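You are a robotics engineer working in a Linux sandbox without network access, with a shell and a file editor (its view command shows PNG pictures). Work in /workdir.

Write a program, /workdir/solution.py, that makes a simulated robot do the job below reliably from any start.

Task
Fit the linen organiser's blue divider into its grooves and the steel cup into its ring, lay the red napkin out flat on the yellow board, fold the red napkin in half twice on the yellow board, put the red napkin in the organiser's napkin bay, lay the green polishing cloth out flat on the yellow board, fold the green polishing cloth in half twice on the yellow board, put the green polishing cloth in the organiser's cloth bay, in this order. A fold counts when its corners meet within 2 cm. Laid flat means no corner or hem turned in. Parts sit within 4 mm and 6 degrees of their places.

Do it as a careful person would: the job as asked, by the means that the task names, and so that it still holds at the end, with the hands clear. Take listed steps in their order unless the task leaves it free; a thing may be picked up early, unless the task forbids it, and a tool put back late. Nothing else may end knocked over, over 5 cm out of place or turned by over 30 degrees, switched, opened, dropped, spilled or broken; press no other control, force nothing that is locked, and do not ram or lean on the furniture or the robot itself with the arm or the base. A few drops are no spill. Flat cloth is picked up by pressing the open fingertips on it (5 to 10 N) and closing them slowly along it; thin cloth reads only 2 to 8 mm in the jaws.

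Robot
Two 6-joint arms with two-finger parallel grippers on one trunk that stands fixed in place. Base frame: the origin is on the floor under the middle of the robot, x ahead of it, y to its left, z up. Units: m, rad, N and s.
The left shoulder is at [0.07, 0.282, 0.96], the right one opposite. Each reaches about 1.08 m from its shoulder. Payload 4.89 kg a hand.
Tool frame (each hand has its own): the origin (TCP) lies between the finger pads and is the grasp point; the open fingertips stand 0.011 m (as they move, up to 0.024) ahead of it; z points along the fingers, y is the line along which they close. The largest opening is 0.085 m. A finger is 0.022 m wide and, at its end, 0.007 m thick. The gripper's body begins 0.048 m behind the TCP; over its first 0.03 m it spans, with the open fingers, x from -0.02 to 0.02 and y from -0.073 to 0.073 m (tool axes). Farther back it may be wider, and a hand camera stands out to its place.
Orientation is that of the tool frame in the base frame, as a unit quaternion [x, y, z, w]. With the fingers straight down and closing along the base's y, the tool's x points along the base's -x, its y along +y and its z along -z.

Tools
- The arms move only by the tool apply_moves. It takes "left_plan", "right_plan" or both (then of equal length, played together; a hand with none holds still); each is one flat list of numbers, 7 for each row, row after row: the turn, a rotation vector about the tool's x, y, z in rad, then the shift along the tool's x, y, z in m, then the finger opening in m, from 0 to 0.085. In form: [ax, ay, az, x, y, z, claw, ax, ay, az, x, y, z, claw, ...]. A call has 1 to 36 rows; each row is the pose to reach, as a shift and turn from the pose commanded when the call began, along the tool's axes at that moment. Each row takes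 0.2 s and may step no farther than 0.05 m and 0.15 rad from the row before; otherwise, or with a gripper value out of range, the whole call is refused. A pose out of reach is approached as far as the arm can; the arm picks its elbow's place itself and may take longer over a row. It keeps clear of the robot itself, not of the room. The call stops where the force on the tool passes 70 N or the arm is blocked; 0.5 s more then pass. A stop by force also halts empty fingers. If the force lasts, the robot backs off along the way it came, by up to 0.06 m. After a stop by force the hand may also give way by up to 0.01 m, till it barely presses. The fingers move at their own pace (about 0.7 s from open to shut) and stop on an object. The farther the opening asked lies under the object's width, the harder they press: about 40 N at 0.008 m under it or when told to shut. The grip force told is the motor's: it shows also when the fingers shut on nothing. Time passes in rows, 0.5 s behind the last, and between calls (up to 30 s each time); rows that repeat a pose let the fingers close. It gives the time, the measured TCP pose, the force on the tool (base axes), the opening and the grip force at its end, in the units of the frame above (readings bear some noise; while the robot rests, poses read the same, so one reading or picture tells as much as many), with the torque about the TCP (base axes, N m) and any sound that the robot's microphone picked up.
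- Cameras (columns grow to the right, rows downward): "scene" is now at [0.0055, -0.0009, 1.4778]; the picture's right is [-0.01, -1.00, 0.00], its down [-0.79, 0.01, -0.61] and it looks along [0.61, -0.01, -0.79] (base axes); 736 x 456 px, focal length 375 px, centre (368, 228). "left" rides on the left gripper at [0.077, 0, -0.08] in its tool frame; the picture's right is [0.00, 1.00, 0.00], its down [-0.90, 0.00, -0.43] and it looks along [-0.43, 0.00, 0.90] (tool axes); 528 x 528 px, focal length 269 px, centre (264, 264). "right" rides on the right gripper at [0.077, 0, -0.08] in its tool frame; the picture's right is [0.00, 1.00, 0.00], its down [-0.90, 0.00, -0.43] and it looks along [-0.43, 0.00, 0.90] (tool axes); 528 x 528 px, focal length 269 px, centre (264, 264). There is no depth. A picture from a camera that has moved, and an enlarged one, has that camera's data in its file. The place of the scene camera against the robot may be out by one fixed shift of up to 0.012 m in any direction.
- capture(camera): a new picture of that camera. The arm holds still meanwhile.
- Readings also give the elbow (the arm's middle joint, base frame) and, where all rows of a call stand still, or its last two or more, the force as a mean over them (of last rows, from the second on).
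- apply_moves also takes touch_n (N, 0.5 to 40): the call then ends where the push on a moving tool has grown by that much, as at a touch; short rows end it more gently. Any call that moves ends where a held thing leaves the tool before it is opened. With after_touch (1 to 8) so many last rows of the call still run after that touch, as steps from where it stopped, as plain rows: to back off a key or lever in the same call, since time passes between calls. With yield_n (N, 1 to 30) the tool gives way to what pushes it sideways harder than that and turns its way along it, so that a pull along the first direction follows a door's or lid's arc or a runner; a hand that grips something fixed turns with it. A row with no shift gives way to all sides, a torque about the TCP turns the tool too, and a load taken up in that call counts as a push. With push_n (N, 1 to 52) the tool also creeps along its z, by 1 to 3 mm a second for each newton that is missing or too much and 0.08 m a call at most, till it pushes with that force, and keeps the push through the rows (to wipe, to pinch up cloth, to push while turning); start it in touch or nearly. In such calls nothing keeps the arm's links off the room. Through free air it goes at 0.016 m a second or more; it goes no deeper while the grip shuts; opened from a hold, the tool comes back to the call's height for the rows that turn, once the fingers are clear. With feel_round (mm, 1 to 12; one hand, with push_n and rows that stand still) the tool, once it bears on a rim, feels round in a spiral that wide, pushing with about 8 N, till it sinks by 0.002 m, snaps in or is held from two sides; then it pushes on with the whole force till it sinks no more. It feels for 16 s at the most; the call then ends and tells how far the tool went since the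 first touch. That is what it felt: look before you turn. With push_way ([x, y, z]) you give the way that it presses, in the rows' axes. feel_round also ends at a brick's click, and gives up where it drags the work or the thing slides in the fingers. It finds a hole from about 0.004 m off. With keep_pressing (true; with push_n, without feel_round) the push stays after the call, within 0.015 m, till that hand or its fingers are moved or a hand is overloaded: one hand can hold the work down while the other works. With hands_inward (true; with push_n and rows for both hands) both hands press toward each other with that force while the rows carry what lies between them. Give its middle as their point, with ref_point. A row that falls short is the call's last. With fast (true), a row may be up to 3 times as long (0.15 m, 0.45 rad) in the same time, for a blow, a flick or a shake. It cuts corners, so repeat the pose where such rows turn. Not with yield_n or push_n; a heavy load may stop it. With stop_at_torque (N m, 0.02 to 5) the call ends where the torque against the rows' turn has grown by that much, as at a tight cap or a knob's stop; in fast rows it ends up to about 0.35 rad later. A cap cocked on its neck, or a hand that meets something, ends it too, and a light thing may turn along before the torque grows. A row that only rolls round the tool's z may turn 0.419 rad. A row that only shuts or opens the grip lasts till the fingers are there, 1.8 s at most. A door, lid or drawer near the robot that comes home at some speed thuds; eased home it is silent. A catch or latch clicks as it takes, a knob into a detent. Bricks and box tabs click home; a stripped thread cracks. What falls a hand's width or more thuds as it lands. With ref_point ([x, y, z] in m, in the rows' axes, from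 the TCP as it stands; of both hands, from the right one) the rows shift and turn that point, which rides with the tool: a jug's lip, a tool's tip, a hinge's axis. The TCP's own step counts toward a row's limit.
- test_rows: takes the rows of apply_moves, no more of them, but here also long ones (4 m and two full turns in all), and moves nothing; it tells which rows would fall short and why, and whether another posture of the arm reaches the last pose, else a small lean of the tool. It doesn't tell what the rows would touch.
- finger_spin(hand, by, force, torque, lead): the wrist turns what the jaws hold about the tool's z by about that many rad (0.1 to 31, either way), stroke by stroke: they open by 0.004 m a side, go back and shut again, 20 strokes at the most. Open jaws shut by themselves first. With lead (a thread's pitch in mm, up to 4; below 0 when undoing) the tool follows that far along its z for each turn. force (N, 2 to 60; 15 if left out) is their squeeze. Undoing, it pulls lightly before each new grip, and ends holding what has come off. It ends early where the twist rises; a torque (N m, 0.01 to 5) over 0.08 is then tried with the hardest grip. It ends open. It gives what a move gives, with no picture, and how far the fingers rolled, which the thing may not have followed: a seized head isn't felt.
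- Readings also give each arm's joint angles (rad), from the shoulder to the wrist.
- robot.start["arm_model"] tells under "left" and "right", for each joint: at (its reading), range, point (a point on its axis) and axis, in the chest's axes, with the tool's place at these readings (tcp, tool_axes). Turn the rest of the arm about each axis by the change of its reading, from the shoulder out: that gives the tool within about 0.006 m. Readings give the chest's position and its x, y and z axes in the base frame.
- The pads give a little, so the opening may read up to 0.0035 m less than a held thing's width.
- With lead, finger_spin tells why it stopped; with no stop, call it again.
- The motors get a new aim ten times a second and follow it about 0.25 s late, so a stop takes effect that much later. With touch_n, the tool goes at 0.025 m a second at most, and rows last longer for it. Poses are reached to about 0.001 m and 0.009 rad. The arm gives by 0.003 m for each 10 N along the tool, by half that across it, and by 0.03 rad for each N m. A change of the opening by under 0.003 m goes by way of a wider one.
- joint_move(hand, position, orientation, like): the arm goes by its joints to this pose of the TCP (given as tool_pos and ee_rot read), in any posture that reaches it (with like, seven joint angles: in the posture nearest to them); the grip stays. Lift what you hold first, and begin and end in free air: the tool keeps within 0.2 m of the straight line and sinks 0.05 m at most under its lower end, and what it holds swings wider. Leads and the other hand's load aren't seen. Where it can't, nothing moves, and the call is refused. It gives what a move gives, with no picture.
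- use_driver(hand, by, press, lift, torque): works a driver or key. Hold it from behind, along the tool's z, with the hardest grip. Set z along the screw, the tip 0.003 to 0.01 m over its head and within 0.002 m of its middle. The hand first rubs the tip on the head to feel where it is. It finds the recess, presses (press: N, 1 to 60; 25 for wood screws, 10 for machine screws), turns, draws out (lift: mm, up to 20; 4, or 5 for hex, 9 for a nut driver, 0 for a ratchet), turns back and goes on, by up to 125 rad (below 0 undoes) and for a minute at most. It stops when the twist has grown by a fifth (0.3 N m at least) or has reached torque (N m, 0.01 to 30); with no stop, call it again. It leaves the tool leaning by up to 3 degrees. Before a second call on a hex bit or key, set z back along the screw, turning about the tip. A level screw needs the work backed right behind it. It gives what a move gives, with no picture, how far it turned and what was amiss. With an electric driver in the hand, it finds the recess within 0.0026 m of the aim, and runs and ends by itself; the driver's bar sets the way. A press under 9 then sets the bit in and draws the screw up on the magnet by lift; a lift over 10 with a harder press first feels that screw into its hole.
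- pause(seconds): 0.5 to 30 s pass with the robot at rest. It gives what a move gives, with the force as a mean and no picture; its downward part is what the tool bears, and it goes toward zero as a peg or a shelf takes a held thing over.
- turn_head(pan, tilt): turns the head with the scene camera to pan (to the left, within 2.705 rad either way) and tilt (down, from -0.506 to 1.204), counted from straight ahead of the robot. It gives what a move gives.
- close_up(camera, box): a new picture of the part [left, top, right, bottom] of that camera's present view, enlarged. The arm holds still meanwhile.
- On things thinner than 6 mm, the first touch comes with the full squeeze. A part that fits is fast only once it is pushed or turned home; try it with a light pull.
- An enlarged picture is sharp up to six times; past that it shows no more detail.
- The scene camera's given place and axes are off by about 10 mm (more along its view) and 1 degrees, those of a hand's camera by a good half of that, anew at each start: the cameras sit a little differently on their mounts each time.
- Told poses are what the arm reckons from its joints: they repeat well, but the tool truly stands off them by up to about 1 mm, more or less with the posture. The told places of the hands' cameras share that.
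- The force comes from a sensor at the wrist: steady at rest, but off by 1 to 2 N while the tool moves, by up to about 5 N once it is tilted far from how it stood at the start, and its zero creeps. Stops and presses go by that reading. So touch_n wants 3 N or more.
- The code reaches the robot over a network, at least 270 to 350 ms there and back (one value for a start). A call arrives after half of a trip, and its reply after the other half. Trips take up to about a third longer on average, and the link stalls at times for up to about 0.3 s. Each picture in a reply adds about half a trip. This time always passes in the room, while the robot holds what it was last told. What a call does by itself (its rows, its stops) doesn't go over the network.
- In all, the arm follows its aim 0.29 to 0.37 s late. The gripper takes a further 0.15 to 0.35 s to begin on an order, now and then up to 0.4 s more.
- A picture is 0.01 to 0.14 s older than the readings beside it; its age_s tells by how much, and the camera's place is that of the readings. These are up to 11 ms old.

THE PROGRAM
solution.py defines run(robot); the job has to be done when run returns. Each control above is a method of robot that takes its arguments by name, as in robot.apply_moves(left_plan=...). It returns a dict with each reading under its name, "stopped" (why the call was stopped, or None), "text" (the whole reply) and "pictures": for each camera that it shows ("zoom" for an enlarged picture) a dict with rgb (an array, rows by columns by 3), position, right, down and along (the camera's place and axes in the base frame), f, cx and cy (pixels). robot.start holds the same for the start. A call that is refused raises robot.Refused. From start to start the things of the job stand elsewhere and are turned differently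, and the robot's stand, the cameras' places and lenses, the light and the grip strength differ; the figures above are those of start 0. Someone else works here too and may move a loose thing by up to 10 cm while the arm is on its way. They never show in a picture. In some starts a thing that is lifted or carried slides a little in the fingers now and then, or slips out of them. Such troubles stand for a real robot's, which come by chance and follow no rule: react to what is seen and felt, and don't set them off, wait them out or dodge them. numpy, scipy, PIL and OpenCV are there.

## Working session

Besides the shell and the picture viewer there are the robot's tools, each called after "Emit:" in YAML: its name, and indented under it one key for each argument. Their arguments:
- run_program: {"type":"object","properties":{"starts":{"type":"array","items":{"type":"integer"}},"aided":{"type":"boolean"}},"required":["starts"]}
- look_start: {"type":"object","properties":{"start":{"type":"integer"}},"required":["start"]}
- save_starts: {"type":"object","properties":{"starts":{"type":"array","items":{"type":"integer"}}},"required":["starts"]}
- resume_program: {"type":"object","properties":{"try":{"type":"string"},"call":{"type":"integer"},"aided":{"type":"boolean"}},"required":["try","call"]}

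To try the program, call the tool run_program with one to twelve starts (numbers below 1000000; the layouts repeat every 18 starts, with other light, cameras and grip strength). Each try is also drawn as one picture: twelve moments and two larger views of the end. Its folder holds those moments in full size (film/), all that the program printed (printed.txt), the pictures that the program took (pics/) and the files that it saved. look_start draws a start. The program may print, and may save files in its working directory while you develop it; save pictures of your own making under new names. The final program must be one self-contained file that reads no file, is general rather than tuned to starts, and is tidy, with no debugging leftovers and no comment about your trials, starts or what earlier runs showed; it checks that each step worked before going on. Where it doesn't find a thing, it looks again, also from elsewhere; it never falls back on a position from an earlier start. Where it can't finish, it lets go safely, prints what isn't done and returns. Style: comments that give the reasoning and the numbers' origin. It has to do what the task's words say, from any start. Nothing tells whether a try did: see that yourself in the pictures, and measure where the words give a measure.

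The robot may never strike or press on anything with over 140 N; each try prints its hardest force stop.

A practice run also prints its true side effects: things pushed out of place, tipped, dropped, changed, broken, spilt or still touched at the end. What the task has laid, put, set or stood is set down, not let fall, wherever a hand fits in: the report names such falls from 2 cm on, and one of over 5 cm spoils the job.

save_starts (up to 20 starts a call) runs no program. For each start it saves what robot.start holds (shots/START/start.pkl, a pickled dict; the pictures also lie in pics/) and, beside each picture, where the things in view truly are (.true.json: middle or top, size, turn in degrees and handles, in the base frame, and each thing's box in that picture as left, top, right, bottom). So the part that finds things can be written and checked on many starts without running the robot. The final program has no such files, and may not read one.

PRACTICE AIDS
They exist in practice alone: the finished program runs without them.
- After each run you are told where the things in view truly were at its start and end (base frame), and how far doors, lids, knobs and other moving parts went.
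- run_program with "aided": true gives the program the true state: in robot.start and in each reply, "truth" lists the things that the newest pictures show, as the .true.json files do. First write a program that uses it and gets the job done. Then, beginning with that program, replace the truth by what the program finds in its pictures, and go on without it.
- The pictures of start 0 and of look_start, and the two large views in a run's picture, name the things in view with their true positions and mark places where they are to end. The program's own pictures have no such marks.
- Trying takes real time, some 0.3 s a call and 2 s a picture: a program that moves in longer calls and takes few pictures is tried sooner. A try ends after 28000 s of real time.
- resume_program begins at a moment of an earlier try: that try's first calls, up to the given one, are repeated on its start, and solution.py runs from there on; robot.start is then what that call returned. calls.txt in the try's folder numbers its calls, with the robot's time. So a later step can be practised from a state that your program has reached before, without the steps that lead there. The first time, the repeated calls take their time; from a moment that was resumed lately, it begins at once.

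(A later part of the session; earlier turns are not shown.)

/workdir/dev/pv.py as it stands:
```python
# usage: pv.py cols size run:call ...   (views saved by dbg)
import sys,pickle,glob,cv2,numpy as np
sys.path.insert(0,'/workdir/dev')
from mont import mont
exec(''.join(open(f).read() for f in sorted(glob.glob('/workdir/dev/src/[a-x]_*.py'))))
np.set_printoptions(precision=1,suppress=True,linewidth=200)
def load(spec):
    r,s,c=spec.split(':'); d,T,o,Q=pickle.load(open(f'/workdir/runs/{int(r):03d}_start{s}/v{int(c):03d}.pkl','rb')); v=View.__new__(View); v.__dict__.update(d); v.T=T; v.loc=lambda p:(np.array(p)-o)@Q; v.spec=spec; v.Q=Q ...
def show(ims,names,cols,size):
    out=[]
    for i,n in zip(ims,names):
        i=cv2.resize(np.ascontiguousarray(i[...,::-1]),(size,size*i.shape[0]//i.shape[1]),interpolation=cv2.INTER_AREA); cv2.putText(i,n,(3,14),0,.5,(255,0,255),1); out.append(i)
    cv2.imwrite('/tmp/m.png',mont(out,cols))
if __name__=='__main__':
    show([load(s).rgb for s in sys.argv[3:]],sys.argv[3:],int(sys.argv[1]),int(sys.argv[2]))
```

```bash
cd /workdir/dev; cat src/e_parts.py; cat dbg.py hooks.py t3.py x26.py
```

```text
# ---------------------------------------------------------------- the divider and the cup

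class Parts:
    """Fits the two rigid parts. Each has about 1 mm of play in its place."""

    BITE = .027     # how far the fingertips reach down past a part's top; the cup allows 0.028
    HOVER = .055    # the fingertips' height over the grasp, for the last look

    def __init__(self, hands, eyes):
        self.hands, self.eyes = hands, eyes
        self.keel = None        # the way from the held cup's mouth to its bottom, in the hand's axes
        self.foot = None        # if the cup has fallen, its mouth points away from this place

    def take(self, hand, point, R, least, most):
        """Come down on a part and close on it. False if it is not there with the right width."""
        hands, claw = self.hands, self.hands.claw[hand]
        hands.go({hand: (point + UP * (self.BITE + .012), R, None)}, hold=1)
        hands.go({hand: (point, R, None)}, step=.005, hold=1, touch_n=6)
        if np.linalg.norm(hands.pos(hand) - point) < .003:
            hands.grip(0, hand)
            if least < hands.gap(hand) < most:
                return True
            hands.grip(claw, hand)
        hands.go({hand: (point + UP * self.HOVER, R, None)})
        return False

    def insert(self, hand, seat, R, depth):
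        """Lower the held part into a pocket this deep, till the hand is at `seat`. True if it got there.

        The organiser is loose and the divider turns in the fingers under 2 N at one end. So the part
        goes only 2 mm in at first, and is led round on the rim till the force is gone.
        """
        hands = self.hands
        for _ in range(2):      # the second move takes out what the first one missed
            hands.go({hand: (seat + UP * (depth + .003), R, None)}, step=.01, hold=3)
        free, before = hands.force(hand)[2], UP * .005
        for offset in [np.zeros(3)] + [spin(UP, turn * np.pi / 4) @ U * radius
                                       for radius in (.0012, .0024) for turn in range(8)]:
            if hands.go({hand: (hands.pos(hand) + offset - before, None, None)}, step=.002, hold=4):
                return False
            before = offset
            if hands.force(hand)[2] - free < .7:
                hands.go({hand: (hands.pos(hand) - UP * (depth + .002), None, None)}, step=.004, touch_n=6)
                hands.press(hand, 10, 6)
                return hands.gap(hand) > .001 and hands.pos(hand)[2] - seat[2] < .004
        return False

    def let_go(self, hand, claw):
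        hands = self.hands
        hands.go({hand: (hands.pos(hand) + UP * .003, None, None)})
        hands.grip(claw, hand)
        hands.go({hand: (hands.pos(hand) + UP * self.HOVER, None, None)}, step=.02, hold=1)

    def put_back(self, hand, point, R, claw):
        """Stand a part where it was taken from, to take it anew."""
        hands = self.hands
        hands.go({hand: [(flat(hands.pos(hand)) + UP * (point[2] + .045), None, None), (point + UP * .045, R, None),
                         (point + UP * .025, R, None)]}, step=.025, hold=2)
        hands.go({hand: (point - UP * .004, R, None)}, step=.004, touch_n=8)
        self.let_go(hand, claw)

    # The divider is held by its faces, with the camera on the side away from the robot: there the
    # camera rises as the hand leans out to reach the grooves.

    def divider_grasp(self, pose, offset, lean):
        turn = spin(UP, pose[2])
        height = DIVIDER_FOOT + 2 * DIVIDER[2] - self.BITE
        return flat(pose) + turn @ U * offset + UP * height, turn @ heading(-U, -lean)

    def divider_hold(self, pose):
        """The hand, and the most central and upright hold, that reaches both the divider and its grooves."""
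        for lean, offset in ((0, 0), (.2, -.01), (.35, -.02), (.5, -.03), (.65, -.05), (.8, -.05)):
            for hand in (RIGHT, LEFT):
                holds = [self.divider_grasp(place, offset, lean) for place in (pose, self.eyes.organiser)]
                if all(self.hands.reaches(hand, point + UP * rise, R) for point, R in holds for rise in (0, self.HOVER)):
                    return hand, offset, lean
        raise Unfinished('no hand reaches both the divider and its grooves')

    def find_divider(self):
        for hand, place, way in ((LEFT, (-.05, .14, .26), U), (RIGHT, (.15, -.05, .30), V), (LEFT, (-.2, .05, .33), U)):
            self.hands.park(*set(HANDS) - {hand})
            pose = self.eyes.look(hand, place, way).upright_divider(DIVIDER_FOOT)
            if pose is not None:
                return pose
        raise Unfinished('the divider was not found standing')

    def seat_divider(self, hand, offset, lean):
        """Carry the divider over its grooves, a little above the walls, and lower it in. True if it went in."""
        hands, eyes, rise = self.hands, self.eyes, UP * (WALL + .008)
        height = hands.pos(hand)[2] + FLOOR - DIVIDER_FOOT
        hands.go({hand: (hands.pos(hand) + rise, None, None)}, step=.025)
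        for _ in range(3):
            seat, R = self.divider_grasp(eyes.organiser, offset, lean)
            seat[2] = height
            hands.go({hand: (seat + rise, R, None)}, step=.025, hold=2)
            seen = eyes.read_labels([eyes.snap(hand)])
            if seen is None or not hands.holds(hand):
                return False
            if np.abs((seen - eyes.organiser) / [.004, .004, .03]).max() < 1:
                return self.insert(hand, seat, R, WALL - FLOOR)
            eyes.organiser = seen       # it has been moved
        return False

    def divider_seated(self, hand):
        """Whether the divider's top edge runs between the labels and ends where it should."""
        view = self.eyes.snap(hand)
        seen = self.eyes.read_labels([view])
        return seen is not None and abs(view.divider_ends(seen, FLOOR)[1] - DIVIDER[0]) < .004

    def fit_divider(self):
        hands, eyes = self.hands, self.eyes
        pose = None
        for _ in range(8):
            pose = self.find_divider() if pose is None else pose
            hand, offset, lean = self.divider_hold(pose)
            hands.park(*set(HANDS) - {hand})
            point, R = self.divider_grasp(pose, offset, lean)
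            hands.travel({hand: (point + UP * self.HOVER, R, .06)})
            view = eyes.snap(hand)
            aim, pose = pose, view.upright_divider(DIVIDER_FOOT)
            if pose is None or np.linalg.norm((pose - aim)[:2]) > .01:
                continue
            ends = view.divider_ends(pose, DIVIDER_FOOT)
            if abs(ends[1] - ends[0] - 2 * DIVIDER[0]) < .005:
                pose += spin(UP, pose[2]) @ U * ends.mean()
            point, R = self.divider_grasp(pose, offset, lean)
            if not self.take(hand, point, R, .001, .008):
                continue
            point, R = hands.pos(hand), hands.rot(hand)
            if self.seat_divider(hand, (point - flat(pose)) @ spin(UP, pose[2]) @ U, lean):
                self.let_go(hand, .04)
                if self.divider_seated(hand):
                    return
            elif hands.holds(hand):
                self.put_back(hand, point, R, .06)
            eyes.find_organiser()
            pose = None
        raise Unfinished('the divider would not go into its grooves')

    # The cup is held across, with the hand leaning straight away from its arm's base if need be.

    def cup_grasp(self, hand, place, foot, lean):
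        return flat(place) + UP * (foot + CUP_HEIGHT - self.BITE), heading(self.hands.outward(hand, place), lean)

    def cup_hold(self, place):
        for lean in (0, .15, .3, .45, .6):
            for hand in HANDS:
                holds = [self.cup_grasp(hand, at, TABLE, lean) for at in (place, self.eyes.in_organiser(RING))]
                if all(self.hands.reaches(hand, point + UP * rise, R) for point, R in holds for rise in (0, self.HOVER)):
                    return hand, lean
        raise Unfinished('no hand reaches both the cup and its ring')

    def find_cup(self):
        """Where the cup is, the way its mouth points, and whether the green hem is at its wall.

        Only the cup's rim is a circle of its size in the same place from two sides.
        """
        for hand, middle, half in ((LEFT, (-.11, .17), .14), (LEFT, (-.1, .05), .25), (RIGHT, (.18, .05), .18)):
            self.hands.park(*set(HANDS) - {hand})
            views = [self.eyes.look(hand, (middle[0] - .06, middle[1] + side, .16 + half), U) for side in (-.05, .03)]
            (place, score), mouth = cup_rim(views, TABLE + CUP_HEIGHT, middle, half), UP
            found = score > .55
            if not found and self.foot is not None:
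                place, mouth, score = lying_cup(views, middle, half)
                found, mouth = score > .28, mouth * np.sign(mouth @ (place - self.foot))
            if found:
                cloth, rim = views[1].cloth('green'), place + flat(mouth) * CUP_HEIGHT / 2
                return place, mouth, cloth is not None and np.linalg.norm(cloth - rim, axis=1).min() < CUP_RADIUS + .008
        raise Unfinished('the cup was not found')

    def take_cup(self, hand, place, R):
        """Aim anew from right above the cup and take it. Returns the grasp point, or None."""
        hands, height = self.hands, ground(place) + CUP_HEIGHT
        hands.park(*set(HANDS) - {hand})
        hands.travel({hand: (place + UP * (height - self.BITE + self.HOVER), R, OPEN)})
        place, score = cup_rim([self.eyes.snap(hand)], height, place, .012, .0004)
        point, self.keel = place + UP * (height - self.BITE), -UP @ R
        return point if score > .45 and self.take(hand, point, R, .044, .054) else None

    def lead_cup(self, hand, goals, **options):
        """Move the cup, unless it has slipped out. True if it is still held."""
        hands = self.hands
        if hands.gap(hand) > .04:
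            hands.go({hand: goals}, **options)
            self.foot = hands.pos(hand) + hands.rot(hand) @ self.keel * .3
        return hands.gap(hand) > .04

    def set_down_cup(self, hand, R, height):
        """Put the cup on a free spot of the board, where the fingertips are about this high."""
        spot = np.array([-.07, .04, height])
        beside = np.array([self.hands.pos(hand)[0], spot[1], .06])      # the board's edge is crossed away from the cloths
        self.lead_cup(hand, [(beside, None, None), (flat(spot) + UP * .056, R, None)], step=.015, hold=1)
        self.lead_cup(hand, (spot - UP * .012, None, None), step=.004, touch_n=5)
        self.let_go(hand, OPEN)

    def draw_cup(self, place):
        """Hold the green cloth down with the right hand, and draw the lying cup out from under its hem."""
        hands, pin, away = self.hands, place + np.array([-.06, -.11, TABLE]), np.array([0, -.06, .1])
        hands.travel({RIGHT: (pin + away, heading(V, .6), .02)}, hold=0)
        hands.go({RIGHT: [(pin + UP * height, None, None) for height in (.025, .015, .008)]}, hold=1)
        hands.press(RIGHT, 8, 6)
        self.lead_cup(LEFT, [(hands.pos(LEFT) + U * x + UP * .012, None, None) for x in (.04, .125)], step=.005, touch_n=8)
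        hands.go({RIGHT: (pin + away, None, None)}, step=.025)
        hands.park(RIGHT)

    def free_cup(self, place):
        """A hem that is caught on the cup would come along with it, but it slides off over the rim.

        So tip the cup toward the cloth, draw it away, and stand it on the board.
        """
        hands = self.hands
        lean = next((lean for lean in (.5, .4, .3) if hands.reaches(LEFT, place + UP * .1, heading(-U, lean))), .2)
        R, tilt = heading(-U, lean), lean + .9      # past a lean of 0.9 the forearm nears the table
        point = self.take_cup(LEFT, place, R)
        if point is None:
            return
        edge = flat(point) - U * CUP_RADIUS + UP * TABLE
        turns = [(part, spin(-V, tilt * part)) for part in np.linspace(0, 1, 15)]
        if self.lead_cup(LEFT, [(edge + UP * .003 + np.array([.04, 0, .012]) * part + turn @ (point - edge), turn @ R, None)
                                for part, turn in turns]):
            self.draw_cup(place)
        self.set_down_cup(LEFT, R, CUP_HEIGHT - self.BITE)

    def raise_cup(self, place, mouth, caught):
        """Stand up a fallen cup. It is taken from its mouth's side, so that the hand ends up above it.

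        If no hand gets there, it is taken from above, and laid down with its mouth toward the robot.
        """
        hands, middle = self.hands, place + UP * (ground(place) + CUP_RADIUS)
        for hand, way, lean in ((LEFT, mouth, -.9), (RIGHT, mouth, -.9), (LEFT, -mouth, 0), (RIGHT, -mouth, 0)):
            R = heading(way, lean)
            point = middle + (R[:, 2] - mouth * np.sin(lean)) * .008
            if all(hands.reaches(hand, point + UP * rise, R) for rise in (0, self.HOVER)):
                break
        else:
            raise Unfinished('no hand reaches the fallen cup')
        hands.park(*set(HANDS) - {hand})
        hands.travel({hand: (point + UP * self.HOVER, R, OPEN)})
        if not self.take(hand, point, R, .044, .054):
            return
        self.keel = -mouth @ R
        if self.lead_cup(hand, (flat(point) + UP * .043, None, None), step=.01) and caught and hand == LEFT and lean:
            self.draw_cup(place)
        if lean:
            self.set_down_cup(hand, heading(U + V, np.pi / 2 + lean), CUP_HEIGHT / 2)
        else:
            self.set_down_cup(hand, heading(U), CUP_RADIUS - .008)

    def seat_cup(self, place):
        """Take the standing cup to its ring. True if it is seen there afterwards."""
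        hands, eyes = self.hands, self.eyes
        eyes.find_organiser()
        hand, lean = self.cup_hold(place)
        R = self.cup_grasp(hand, place, TABLE, lean)[1]
        point = self.take_cup(hand, place, R)
        if point is None:
            return False
        seat, turned = self.cup_grasp(hand, eyes.in_organiser(RING), FLOOR, lean)
        rise = UP * (RING_TOP + .007)
        if not self.lead_cup(hand, [(flat(point) + UP * seat[2] + rise, None, None), (seat + rise, turned, None)],
                             step=.02, hold=1):
            self.let_go(hand, OPEN)
            return False
        if not self.insert(hand, seat, turned, RING_TOP - FLOOR):
            self.put_back(hand, point, R, OPEN)
            return False
        self.let_go(hand, OPEN)
        place, score = cup_rim([eyes.snap(hand)], FLOOR + CUP_HEIGHT, seat, .012, .0004)
        eyes.find_organiser()
        return score > .45 and np.linalg.norm(place - eyes.in_organiser(RING)) < .005

    def fit_cup(self):
        for _ in range(10):
            place, mouth, caught = self.find_cup()
            if not mouth[2]:
                self.raise_cup(place, mouth, caught)
            elif caught:
                self.free_cup(place)
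            elif self.seat_cup(place):
                return
        raise Unfinished('the cup would not go into its ring')
# ---- dev hooks
import os, re, pickle, functools, traceback, builtins
np.set_printoptions(precision=1, suppress=True, linewidth=200)
_log = open('log.txt', 'a'); D = {'truth': {}, 'n': 0, 'depth': 0}
def log(*a): _log.write(' '.join(str(x) for x in a) + '\n'); _log.flush()
def print(*a): log('PRINT', *a); builtins.print(*a)
def start_no(): return int(re.search(r'start(\d+)', os.getcwd()).group(1))
def next_variant():
    q = open('/workdir/dev/queue').read().split(); open('/workdir/dev/queue', 'w').write(' '.join(q[1:])); log('VARIANT', q[0]); return q[0]
def fmt(x):
    if isinstance(x, np.ndarray): return '[' + ','.join('%.1f' % (1000 * v) for v in x.ravel()) + ']' if x.size <= 12 and x.shape != (3, 3) else '.'
    if isinstance(x, (float, np.floating)): return '%.4g' % x
    if isinstance(x, (tuple, list)): return '(' + ' '.join(fmt(v) for v in x) + ')' if len(x) < 9 else '..'
    if isinstance(x, dict): return '{' + ' '.join(f'{k}:{fmt(v)}' for k, v in x.items()) + '}'
    if isinstance(x, (str, int, bool, np.bool_)) or x is None: return str(x)
    return '.'
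def trace(cls, *names):
    for name in names:
        f = getattr(cls, name) if cls else globals()[name]
        def w(*a, f=f, name=name, **k):
            r = f(*a, **k); log('%4.0f c%d' % (D['hands'].last['clock'], D['n']), name, *[s for s in map(fmt, a) if s != '.'], '->', fmt(r)); return r
        setattr(cls, name, w) if cls else globals().__setitem__(name, w)
_call = Hands.call
def call(self, control, **a):
    D['hands'] = self; rep = _call(self, control, **a); D['n'] += 1
    for t in rep.get('truth') or []: D['truth'][t['name']] = t
    for l in rep.get('text', '').split('\n'):
        if l and not l.startswith(('clock', 'left_', 'right_', 'chest', 'head pan', 'left joints allow', 'right joints allow')) and 'picture' not in l[:40] and l != 'taken' and 'stops so far' not in l and 'as much as' not in l and 'cx and cy' not in l: log('     c%d TEXT' % D['n'], l[:170])
    return rep
Hands.call = call
_snap = Eyes.snap
def snap(self, camera):
    v = _snap(self, camera); D['eyes'] = self
    pickle.dump((v.__dict__, dict(D['truth']), self.hands.origin, self.hands.axes), open('v%03d.pkl' % D['n'], 'wb')); return v
Eyes.snap = snap
def true(name):
    t = D['truth'].get(name); h = D['hands']
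    if t: log('     TRUE', name, fmt(h.local(t.get('centre') or t['top'])), 'yaw %.1f' % np.degrees(wrap(np.radians(t['yaw']) - bearing(h.axes[:, 0]), np.pi)), 'tilt', t.get('tilt'))
def save_state(eyes): pickle.dump((eyes.hands.origin, eyes.hands.axes, eyes.mounts, eyes.organiser, eyes.hands.offset, eyes.edge), open(f'/workdir/dev/state/{start_no()}.pkl', 'wb'))
def load_state(eyes): eyes.hands.origin, eyes.hands.axes, eyes.mounts, eyes.organiser, eyes.hands.offset, eyes.edge = (pickle.load(open(f'/workdir/dev/state/{start_no()}.pkl', 'rb')) + (eyes.hands.offset, -.177))[:6]
RED_, GREEN_ = 'red napkin', 'green polishing cloth'
def tcloth(name, tag=''):
    t = D['truth'].get(name); h = D['hands']
    if not t: return
    c = h.local(t['own_corners']); d = lambda i, j: round(1000 * np.linalg.norm(c[i] - c[j]))
    log('     TRUE', tag, name[:3], *['%d,%d,%d' % tuple((x * 1000).round()) for x in c], 'top', round((t['top_z'] - h.origin[2]) * 1000), 'open', t['lies_open'], '| 01,23:', d(0, 1), d(2, 3), '03,12:', d(0, 3), d(1, 2), '02,13:', d(0, 2), d(1, 3))
NAME = [RED_]
def tc(tag):
    t = D['truth'].get(NAME[0]); h = D['hands']
    if not t: return
    c = h.local(t['own_corners'])
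    log(' ', 'c%d' % D['n'], tag, *['%d,%d,%d' % tuple((x * 1000).round()) for x in c], 'top %d' % round((t['top_z'] - h.origin[2]) * 1000), *['%s %.1f' % (k[0], h.gap(k) * 1000) for k in HANDS if h.gap(k) < .01])
def after(cls, *names):
    for name in names:
        f = getattr(cls, name)
        def w(*a, f=f, name=name, **k):
            r = f(*a, **k); tc(name); return r
        setattr(cls, name, w)
after(Cloths, 'slide', 'scoop', 'draw_out', 'sweep')
_co = corners_of
def corners_of(o, a):
    c = _co(o, a); log('     seen', *['%d,%d' % tuple((x[:2] * 1000).round()) for x in c]); return c
def result(tag):
    t = D['truth'].get(NAME[0]); h = D['hands']
    if not t: return
    c = h.local(t['own_corners']); d = lambda i, j: round(1000 * np.linalg.norm(c[i] - c[j]))
    if tag == 'flat': r = min(d(i, (i + 1) % 4) for i in range(4)), min(d(0, 2), d(1, 3))
    elif tag == 'f1': r = d(0, 3), d(1, 2), ' '.join('%d,%d' % tuple(((c[i] - c[j])[:2] * 1000).round()) for i, j in ((0, 3), (1, 2)))
    else: r = max(d(i, j) for i in range(4) for j in range(4)), ' '.join('%d,%d' % tuple(((x - c.mean(0))[:2] * 1000).round()) for x in c)
    log('RES', NAME[0][:3], tag, 'c%d' % D['n'], *r, 'top', round((t['top_z'] - h.origin[2]) * 1000))
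def results(name, tag):
    f = getattr(Cloths, name)
    def w(self, colour):
        NAME[0] = RED_ if colour == 'red' else GREEN_
        try: f(self, colour)
        finally: result(tag)
    setattr(Cloths, name, w)
STEPS = ('lay_out', 'fold_once', 'fold_again', 'stow')
for n_, t_ in zip(STEPS, ('flat', 'f1', 'f2', 'bay')): results(n_, t_)
def cloth_steps(cloths, colour, first=0):
    if first: cloths.look(colour)
    for n in STEPS[first:]: getattr(cloths, n)(colour)
def setup(robot):
    hands = Hands(robot); eyes = Eyes(hands); load_state(eyes); D['hands'] = hands
    for k in HANDS:
        if hands.gap(k) < .008: hands.claw[k] = 0.
    return hands, eyes, Cloths(hands, eyes)
_carry = Cloths.carry
def carry(self, *a, **k):
    r = _carry(self, *a, **k)
    if r: log('RES carry stopped', r)
    if VERB: tc('carry')
    return r
Cloths.carry = carry; VERB = []
trace(Parts, 'put_back', 'free_cup', 'divider_seated', 'insert', 'raise_cup')
trace(Cloths, 'retreat', 'hop')
def then(cls, name, g):
    f = getattr(cls, name)
    def w(self): f(self); g(self)
    setattr(cls, name, w)
then(Eyes, 'survey', lambda e: (save_state(e), log('RES edge', fmt(e.edge), fmt(e.hands.offset[LEFT]))))
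then(Parts, 'fit_divider', lambda p: true('divider'))
then(Parts, 'fit_cup', lambda p: (true('straw cup'), save_state(p.eyes), log('RES parts c%d' % D['n'])))
_run = run
def run(robot):
    try: _run(robot)
    except Exception: log('RES', traceback.format_exc()[-500:])
_stow = Cloths.stow
def stow(self, colour):
    VERB.append(1)
    try: _stow(self, colour)
    finally: VERB.clear()
Cloths.stow = stow
# lay-down variants in each stow, with pictures
def offs(tag):
    t = D['truth'].get(NAME[0]); h = D['hands']; c = h.local(t['own_corners'])
    R = h.rot(RIGHT); w = unit(flat(R[:, 2])); A = np.array([np.cross(w, UP), w, UP])
    log('LAY', NAME[0][:3], tag, 'c%d' % D['n'], round(1000 * np.linalg.norm(c[:, None] - c, axis=2).max()), *['%d,%d' % tuple((A @ (x - c[3]) * 1000).round()[:2]) for x in c[:3]], 'end %d' % (1000 * w @ (c.mean(0) - h.pos(RIGHT))))
_lay_down = Cloths.lay_down
def lay_down(self, colour):
    y = _lay_down(self, colour); offs('0 wall'); return y
Cloths.lay_down = lay_down
_sc = Cloths.scoop
def scoop(self, hand, u, *a):
    r = _sc(self, hand, u, *a)
    if a: offs('- scoop')
    return r
Cloths.scoop = scoop
_stowed = Cloths.stowed
Cloths.stowed = lambda self, c, v: _stowed(self, c, v) or log('RES stowed -> False') or True
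```

```bash
cd /workdir/dev; cat st.py pk.py hp.py f2.py nv.py; python3 hp.py gre 81; for s in 176 187 191 193; do echo $s; grep -A400 "RES red bay" ../runs/081_start$s/log.txt | cut -c1-150; done
```

```text
# usage: st.py run... : corner offsets (from c0) through the stowing
import sys,glob,re,numpy as np
for r in sys.argv[1:]:
  for d in sorted(glob.glob(f'/workdir/runs/{int(r):03d}_*')):
    on=False
    for l in open(d+'/log.txt',errors='ignore'):
        w=l.split()
        if re.match(r'RES (red|gre) f2',l):
            c=np.array([x.split(',') for x in w[5:9]],int); c=c[1:]-c[0]; on=True; out=[d[-3:],w[1],'f2',w[4],' '.join('%d,%d'%(x,y) for x,y in c),"t"+w[-1]]
        elif on and re.match(r'RES (red|gre) bay',l):
            c=np.array([x.split(',') for x in w[5:9]],int); c=c[1:]-c[0]; on=False; print(*out,'| BAY',w[4],' '.join('%d,%d'%tuple(x) for x in c),'t'+w[-1])
        elif on and len(w)>6 and w[1] in('slide','scoop'):
            c=np.array([x.split(',') for x in w[2:6]],int); out+=[w[1][:2],round(np.linalg.norm(c[:,None]-c,axis=2).max())]
# usage: pk.py run... : plan views of the packets after f2 / in the bay
import sys,re; sys.path.insert(0,'/workdir/dev')
from nv import *
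S=[]
for r in sys.argv[3:]:
  for d in sorted(glob.glob(f'/workdir/runs/{int(r):03d}_*')):
    for l in open(d+'/log.txt',errors='ignore'):
        m=re.match(r'RES (%s) (%s) c(\d+)'%(sys.argv[1],sys.argv[2]),l)
        if m: S.append((m[1],near(f"{r}:{d.split('start')[1]}:{m[3]}")))
ims=[]
for col,s in S:
    v=load(s); t=v.T['red napkin' if col=='red' else 'green polishing cloth']; H=.105 if 'f1' not in sys.argv[2] and 'flat' not in sys.argv[2] else .16; st=H/150
    m=v.loc(t['centre']); im=v.plan(v.rgb,.008,m,H,st)[::-1].astype(np.uint8).copy()
    for i,c in enumerate(v.loc(t['own_corners'])):
        q=v.cast(v.pixels(c[None]),.008)[0]; cv2.putText(im,str(i),(int((q[0]-m[0]+H)/st)-3,int((H-q[1]+m[1])/st)+3),0,.35,(0,0,255),1)
    ims.append(im)
show(ims,[s for _,s in S],min(6,len(S)),260)
# usage: hp.py red|gre run... : corners round the hop
import sys,glob,re
for r in sys.argv[2:]:
  for d in sorted(glob.glob(f'/workdir/runs/{int(r):03d}_*')):
    L=open(d+'/log.txt',errors='ignore').read().split('\n')
    for i,l in enumerate(L):
        w=l.split()
        if len(w)>5 and w[2]=='hop' and (w[5]=='1')==(sys.argv[1]=='red'):
            sw=[x.split() for x in L[max(0,i-5):i] if ' sweep ' in x]
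            fl=[x.split() for x in L[i:] if re.match('RES %s flat'%sys.argv[1],x)]
            print(r,d[-3:],w[3].replace(',0.0]',']'),'%.2f'%float(w[4]),*sw[-1][2:6],'t'+sw[-1][7],w[-1][0],'flat',*(fl[0][4:5]+fl[0][-1:] if fl else []))
import sys,glob,re,numpy as np
for r in sys.argv[1:]:
  for d in sorted(glob.glob(f'/workdir/runs/{int(r):03d}_*')):
    on=False
    for l in open(d+'/log.txt',errors='ignore'):
        w=l.split()
        if re.match(r'RES (red|gre) f1',l): on=True; sc=None; f1=' '.join(w[6:8])
        elif on and len(w)>6 and w[1]=='slide': sl=np.array([x.split(',') for x in w[2:6]],int)
        elif on and len(w)>6 and w[1]=='scoop': sc=np.array([x.split(',') for x in w[2:6]],int)
        elif on and w[0]=='seen' and sc is None: seen=np.array([x.split(',') for x in w[1:5]],int)
        elif on and re.match(r'RES (red|gre) f2',l):
            c=np.array([x.split(',') for x in w[5:9]],int); on=False
            if sc is not None: print(w[1],d[-12:-9],d[-3:],'f1',f1,'| far',sl[[0,3],1],'moved',(sc-sl)[0,1],'seen-true',(seen[3]-sl[[0,3],:2].mean(0)).round(),'skew',seen[3,0]-seen[0,0],'| top-bottom',(c[[1,2]].mean(0)-c[[0,3]].mean(0)).round(),'sp',w[4])
# usage: nv.py cols size run:start:call...  shows the first saved view at or after each call
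import sys; sys.path.insert(0,'/workdir/dev')
from pv import *
def near(s):
    r,n,c=s.split(':'); k=[int(f[-7:-4]) for f in sorted(glob.glob(f'/workdir/runs/{int(r):03d}_start{n}/v*.pkl'))]; return f'{r}:{n}:{next((x for x in k if x>=int(c)),k[-1])}'
if __name__=='__main__':
    S=[near(s) for s in sys.argv[3:]]; show([load(s).rgb for s in S],S,int(sys.argv[1]),int(sys.argv[2]))
81 176 [-172.5,-33.2] -0.10 -306,-93,-3 -58,-58,1 -75,195,-3 -334,168,-3 t8 T flat 254 7
81 181 [-170.5,24.1] -0.02 -284,-62,-3 -60,-6,5 -93,249,-3 -347,194,-3 t19 T flat 257 5
81 182 [-199.0,-15.3] -0.17 -304,-83,-3 -57,-42,1 -79,209,-3 -337,178,-3 t9 T flat 254 8
81 186 [-188.0,19.9] -0.03 -301,-67,-3 -56,-4,1 -105,246,-3 -359,189,-3 t8 T flat 255 6
81 187 [-191.0,4.7] -0.13 -305,-66,-3 -56,-21,1 -84,230,-3 -342,194,-3 t10 T flat 256 7
81 189 [-174.6,13.7] -0.19 -288,-33,-3 -46,-29,6 -17,188,-3 -273,230,-3 t24 T flat 254 10
81 191 [-176.2,9.5] -0.25 -298,-35,-3 -47,-14,1 -46,211,-3 -298,228,-3 t16 T flat 253 10
81 193 [-187.0,23.9] -0.10 -301,-59,-3 -56,-1,1 -98,250,-3 -353,199,-3 t9 T flat 254 8
81 194 [-172.3,-32.2] -0.09 -304,-95,-3 -54,-56,1 -76,196,-3 -334,166,-3 t9 T flat 253 7
81 195 [-180.0,-13.5] -0.25 -313,-60,-3 -61,-43,1 -59,208,-3 -318,203,-3 t9 T flat 255 6
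81 198 [-182.0,7.0] 0.01 -300,-84,-3 -57,-17,1 -109,233,-3 -362,172,-3 t8 T flat 255 8
81 199 [-170.9,25.1] 0.04 -297,-67,-3 -53,-5,2 -101,248,-3 -354,190,-3 t6 T flat 254 6
176
RES red bay c214 14 4,0 0,-5 -6,7 2,-1 top 22
     seen -417,-28 -154,-48 -128,217 -392,243
  c220 sweep -404,-21,-4 -153,-4,-2 -120,210,-3 -378,242,-3 top 13 l 6.4
  c223 sweep -306,-93,-3 -58,-58,1 -75,195,-3 -334,168,-3 top 8
 586 c224 hop [-172.5,-33.2,0.0] -0.09947 -1 ((0 -0.005 0.04) (0.05549 -0.05 0.04) (0.08549 -0.035 0.012) (0.09049 -0.035 0.004)) -> True
     seen -315,-103 -58,-57 -76,190 -340,167
  c230 slide -315,-132,-3 -62,-123,1 -55,131,1 -314,130,-3 top 9
     seen -323,-141 -64,-124 -55,129 -320,130
  c237 slide -116,-134,1 138,-122,1 140,132,1 -120,128,1 top 7
     seen -115,-135 137,-122 137,131 -118,124
RES gre flat c239 254 359 top 7
  c243 slide -117,-197,-12 138,-190,-9 145,63,1 -114,63,1 top 6
     seen -126,-203 134,-199 144,60 -111,62
  c250 scoop -113,-198,14 138,-192,-11 143,63,1 -117,60,1 top 14 l 2.0
  c255 scoop -114,-187,25 138,-192,6 141,62,1 -119,55,1 top 25 l 2.0 r 2.0
     seen -126,-64 15,-79 8,19 -118,30
     seen -19,-73 133,-75 141,31 -28,24
  c262 draw_out -120,-61,2 133,-77,3 133,-84,1 -125,-58,1 top 16
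     seen -124,-59 131,-85 153,47 -112,73
RES gre f1 c265 5 7 4,-3 0,7 top 16
  c270 slide -132,58,2 -121,-196,-5 -128,-196,-10 -130,63,1 top 16
     seen -128,-207 14,-196 -6,67 -132,58
  c277 scoop -132,55,2 -117,-200,1 -126,-199,-2 -129,59,1 top 17 l 2.8
  c281 draw_out -132,54,2 -129,56,3 -140,52,5 -130,59,1 top 33
     seen -142,-67 -7,-54 -17,78 -141,52
RES gre f2 c284 13 0,-1 4,1 -7,-4 3,3 top 33
  c294 slide 28,-76,2 31,-75,3 20,-80,6 32,-73,1 top 26
     seen 1,-204 158,-211 161,-77 23,-79
  c300 slide 20,-71,2 23,-69,3 12,-75,6 24,-67,1 top 25
     seen 14,-207 160,-195 152,-63 12,-76
  c306 slide 22,-63,2 26,-62,3 12,-68,5 25,-59,1 top 25
     seen -4,-191 153,-196 154,-63 15,-67
  c312 scoop 22,-69,2 25,-68,4 11,-76,4 25,-65,1 top 28 r 4.8
LAY gre - scoop c312 18 -4,-4 0,-3 -14,-11 end 109
  c313 carry 38,-147,64 34,-129,66 19,-134,77 46,-147,56 top 194 r 4.5
LAY gre 0 wall c315 22 1,9 -1,8 -17,-4 end 94
RES stowed -> False
RES gre bay c319 23 5,7 3,4 -13,-8 4,-3 top 30
187
RES red bay c214 8 0,-2 4,2 -2,2 -2,-3 top 27
     seen -406,22 -177,-10 -142,254 -405,256
  c220 sweep -415,27,-28 -171,36,-3 -135,250,-3 -391,285,-16 top 12 l 3.2
  c223 sweep -305,-66,-3 -56,-21,1 -84,230,-3 -342,194,-3 top 10
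 598 c224 hop [-191.0,4.7,0.0] -0.134 -1 ((0 -0.005 0.04) (0.074 -0.05 0.04) (0.104 -0.035 0.012) (0.109 -0.035 0.004)) -> True
     seen -314,-74 -58,-21 -86,225 -349,193
  c230 slide -316,-137,-3 -63,-120,1 -67,136,1 -326,126,-3 top 8
     seen -324,-144 -66,-118 -68,136 -333,126
  c237 slide -116,-133,1 140,-122,1 140,137,1 -121,129,1 top 7
     seen -117,-132 139,-120 137,138 -121,129
RES gre flat c239 256 362 top 7
  c243 slide -118,-199,-12 138,-192,-12 144,62,1 -115,61,1 top 6
     seen -127,-204 131,-199 143,61 -114,63
  c250 scoop -115,-201,14 138,-192,-14 142,62,1 -119,56,1 top 14 l 2.0
  c255 scoop -116,-190,25 138,-197,7 139,57,1 -121,52,1 top 25 l 2.0 r 2.0
     seen -118,-69 12,-82 11,13 -114,30
     seen -23,-79 141,-73 146,31 -33,29
  c262 draw_out -111,-69,2 141,-76,3 142,-83,1 -117,-63,1 top 17
     seen -113,-68 140,-83 157,57 -111,68
RES gre f1 c265 8 7 6,-6 -1,6 top 17
  c270 slide -132,59,2 -125,-195,-4 -132,-194,-9 -127,64,1 top 17
     seen -135,-205 10,-197 -7,69 -133,60
  c277 scoop -132,54,2 -125,-198,5 -130,-199,-2 -126,61,1 top 17 l 2.8
  c281 draw_out -132,55,3 -130,56,4 -139,49,5 -126,61,1 top 33
     seen -146,-64 -9,-58 -2,61 -139,54
RES gre f2 c284 17 0,0 2,1 -7,-6 5,5 top 33
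  c294 slide 24,-79,3 26,-79,4 14,-88,4 30,-75,1 top 32
     seen 11,-212 154,-212 168,-75 25,-76
     c300 TEXT stopped in row 2 (right hand): the held thing left the tool; the commanded pose is now the measured one
  c300 slide 18,-68,3 20,-67,4 8,-78,4 24,-64,1 top 32
     seen -4,-201 152,-197 162,-63 8,-76
  c306 scoop 19,-73,3 20,-73,4 8,-83,3 25,-69,1 top 32 r 4.4
LAY gre - scoop c306 22 -6,-4 -4,-4 -17,-14 end 104
  c307 carry 24,-124,65 30,-123,69 15,-123,80 37,-127,58 top 194 r 4.0
LAY gre 0 wall c309 25 -9,6 -9,4 -24,-9 end 89
RES gre bay c313 27 1,6 2,4 -13,-11 11,1 top 39
191
RES red bay c235 8 3,1 1,-2 -4,3 -1,-2 top 26
     seen -413,53 -156,-5 -89,258 -344,279
  c241 sweep -396,58,-3 -149,42,1 -80,243,-3 -330,312,-3 top 19 l 2.8
  c244 sweep -298,-35,-3 -47,-14,1 -46,211,-3 -298,228,-3 top 16
 630 c245 hop [-176.2,9.5,0.0] -0.2488 -1 ((0 -0.005 0.04) (0.05922 -0.05 0.04) (0.08922 -0.035 0.012) (0.09422 -0.035 0.004)) -> True
     seen -307,-44 -36,-7 -46,211 -306,226
  c251 slide -305,-131,-3 -47,-123,2 -39,125,1 -297,132,-3 top 13
     seen -314,-138 -42,-121 -38,122 -304,133
  c258 slide -130,-130,1 130,-126,2 137,126,1 -121,133,1 top 10
     seen -130,-127 129,-125 138,126 -118,133
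RES gre flat c260 253 361 top 10
  c264 slide -119,-201,-15 136,-188,-4 140,57,1 -118,58,1 top 12
     seen -125,-207 139,-193 141,57 -116,58
  c271 scoop -116,-205,16 135,-188,-6 138,58,1 -121,53,1 top 16 l 2.0
  c276 scoop -117,-191,28 129,-179,-3 139,49,1 -119,49,1 top 28 l 2.0 r 2.8
     seen -116,-64 0,-69 2,23 -113,30
     seen -22,-84 143,-61 146,31 -28,24
  c283 draw_out -113,-65,2 136,-69,3 144,-72,1 -114,-59,1 top 15
     seen -114,-63 142,-72 160,65 -109,72
RES gre f1 c286 6 9 1,-6 -8,4 top 15
  c291 slide -137,60,2 -126,-188,-4 -130,-196,-7 -131,63,1 top 14
     seen -126,-205 -1,-211 -8,68 -136,61
  c298 scoop -136,55,2 -126,-195,-2 -128,-201,-4 -131,57,1 top 15 l 3.6
  c302 draw_out -137,57,2 -136,47,24 -142,45,29 -131,57,1 top 29
     seen -140,-71 -5,-53 -27,78 -150,58
RES gre f2 c305 32 -1,5 1,-4 -5,-7 5,5 top 29
  c315 slide 25,-71,2 22,-79,22 17,-82,25 31,-72,1 top 25
     seen -4,-202 148,-210 169,-77 26,-70
  c321 slide 21,-67,2 18,-77,22 14,-79,25 28,-68,1 top 25
     seen 11,-204 151,-200 165,-67 23,-67
  c327 scoop 21,-70,2 17,-80,22 14,-84,24 27,-70,1 top 24 r 4.0
LAY gre - scoop c327 30 -6,0 -10,-10 -13,-14 end 103
  c328 carry 33,-142,63 26,-128,69 21,-130,79 53,-149,57 top 194 r 3.6
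LAY gre 0 wall c330 23 -8,8 -18,5 -20,-4 end 89
RES gre bay c334 24 3,7 -7,3 -9,-8 12,-2 top 24
193
RES red bay c213 12 5,4 3,-2 -4,-3 -5,1 top 21
     seen -406,19 -169,9 -145,262 -417,250
  c219 sweep -411,21,-23 -164,56,-3 -153,274,-3 -403,274,-33 top 13 l 3.1
  c222 sweep -301,-59,-3 -56,-1,1 -98,250,-3 -353,199,-3 top 9
 589 c223 hop [-187.0,23.9,0.0] -0.09561 -1 ((0 -0.005 0.04) (0.07 -0.05 0.04) (0.1 -0.035 0.012) (0.105 -0.035 0.004)) -> True
     seen -311,-67 -60,-1 -98,244 -359,198
  c229 slide -310,-147,-3 -60,-111,1 -82,145,1 -340,114,-3 top 7
     seen -319,-154 -62,-107 -83,145 -347,114
  c236 slide -109,-132,1 144,-111,1 135,147,1 -123,130,1 top 7
     seen -108,-131 142,-108 135,145 -122,130
  c242 slide -113,-138,1 141,-129,1 145,127,1 -114,124,1 top 8
     seen -114,-136 138,-129 146,124 -110,125
RES gre flat c244 254 359 top 8
  c248 slide -114,-200,-17 140,-192,-9 143,63,1 -116,57,1 top 6
     seen -119,-206 137,-198 139,63 -116,56
  c254 slide -114,-200,-16 141,-193,-15 147,59,1 -113,57,1 top 5
     seen -119,-204 133,-198 146,58 -111,58
  c261 scoop -109,-205,16 142,-193,-15 145,59,1 -115,53,1 top 16 l 1.9
  c266 scoop -109,-191,27 142,-197,7 142,58,1 -118,48,1 top 27 l 1.9 r 1.9
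     seen -119,-64 13,-76 1,18 -112,30
     seen -27,-78 140,-73 147,31 -33,27
  c273 draw_out -111,-70,3 140,-77,3 141,-81,1 -119,-60,1 top 19
     seen -112,-68 139,-80 157,60 -110,69
RES gre f1 c276 12 4 8,-9 -1,4 top 19
  c281 slide -136,56,3 -129,-195,-4 -133,-195,-9 -126,64,1 top 19
     seen -138,-195 7,-196 -7,66 -135,57
  c288 scoop -136,53,3 -128,-195,6 -130,-198,0 -127,61,1 top 19 l 3.1
  c292 draw_out -136,54,3 -131,54,4 -136,46,5 -126,61,1 top 26
     seen -143,-66 -7,-64 -16,73 -139,49
RES gre f2 c295 18 -3,0 1,0 -4,-7 6,7 top 26
  c305 slide 16,-79,3 20,-79,4 14,-88,5 25,-72,1 top 29
     seen 1,-208 150,-211 153,-79 27,-72
  c311 slide 13,-70,3 18,-71,4 11,-79,5 23,-63,1 top 26
     seen 2,-202 152,-199 147,-65 14,-73
  c317 scoop 14,-75,3 19,-75,4 12,-84,6 24,-69,1 top 28 r 4.3
LAY gre - scoop c317 20 -11,-6 -6,-6 -12,-15 end 104
  c318 carry 21,-131,65 28,-128,68 20,-127,80 36,-130,57 top 193 r 4.0
LAY gre 0 wall c320 32 -28,-1 -20,-1 -30,-12 end 90
RES gre bay c324 33 -8,3 -1,3 -11,-10 19,4 top 25
```

```bash
cd /workdir/dev; python3 pk.py gre f2 81; cp /tmp/m.png /tmp/m1.png;  python3 pk.py gre flat 81; cp /tmp/m.png /tmp/m2.png; python3 pk.py gre bay 81
```

```text
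(no output)
```

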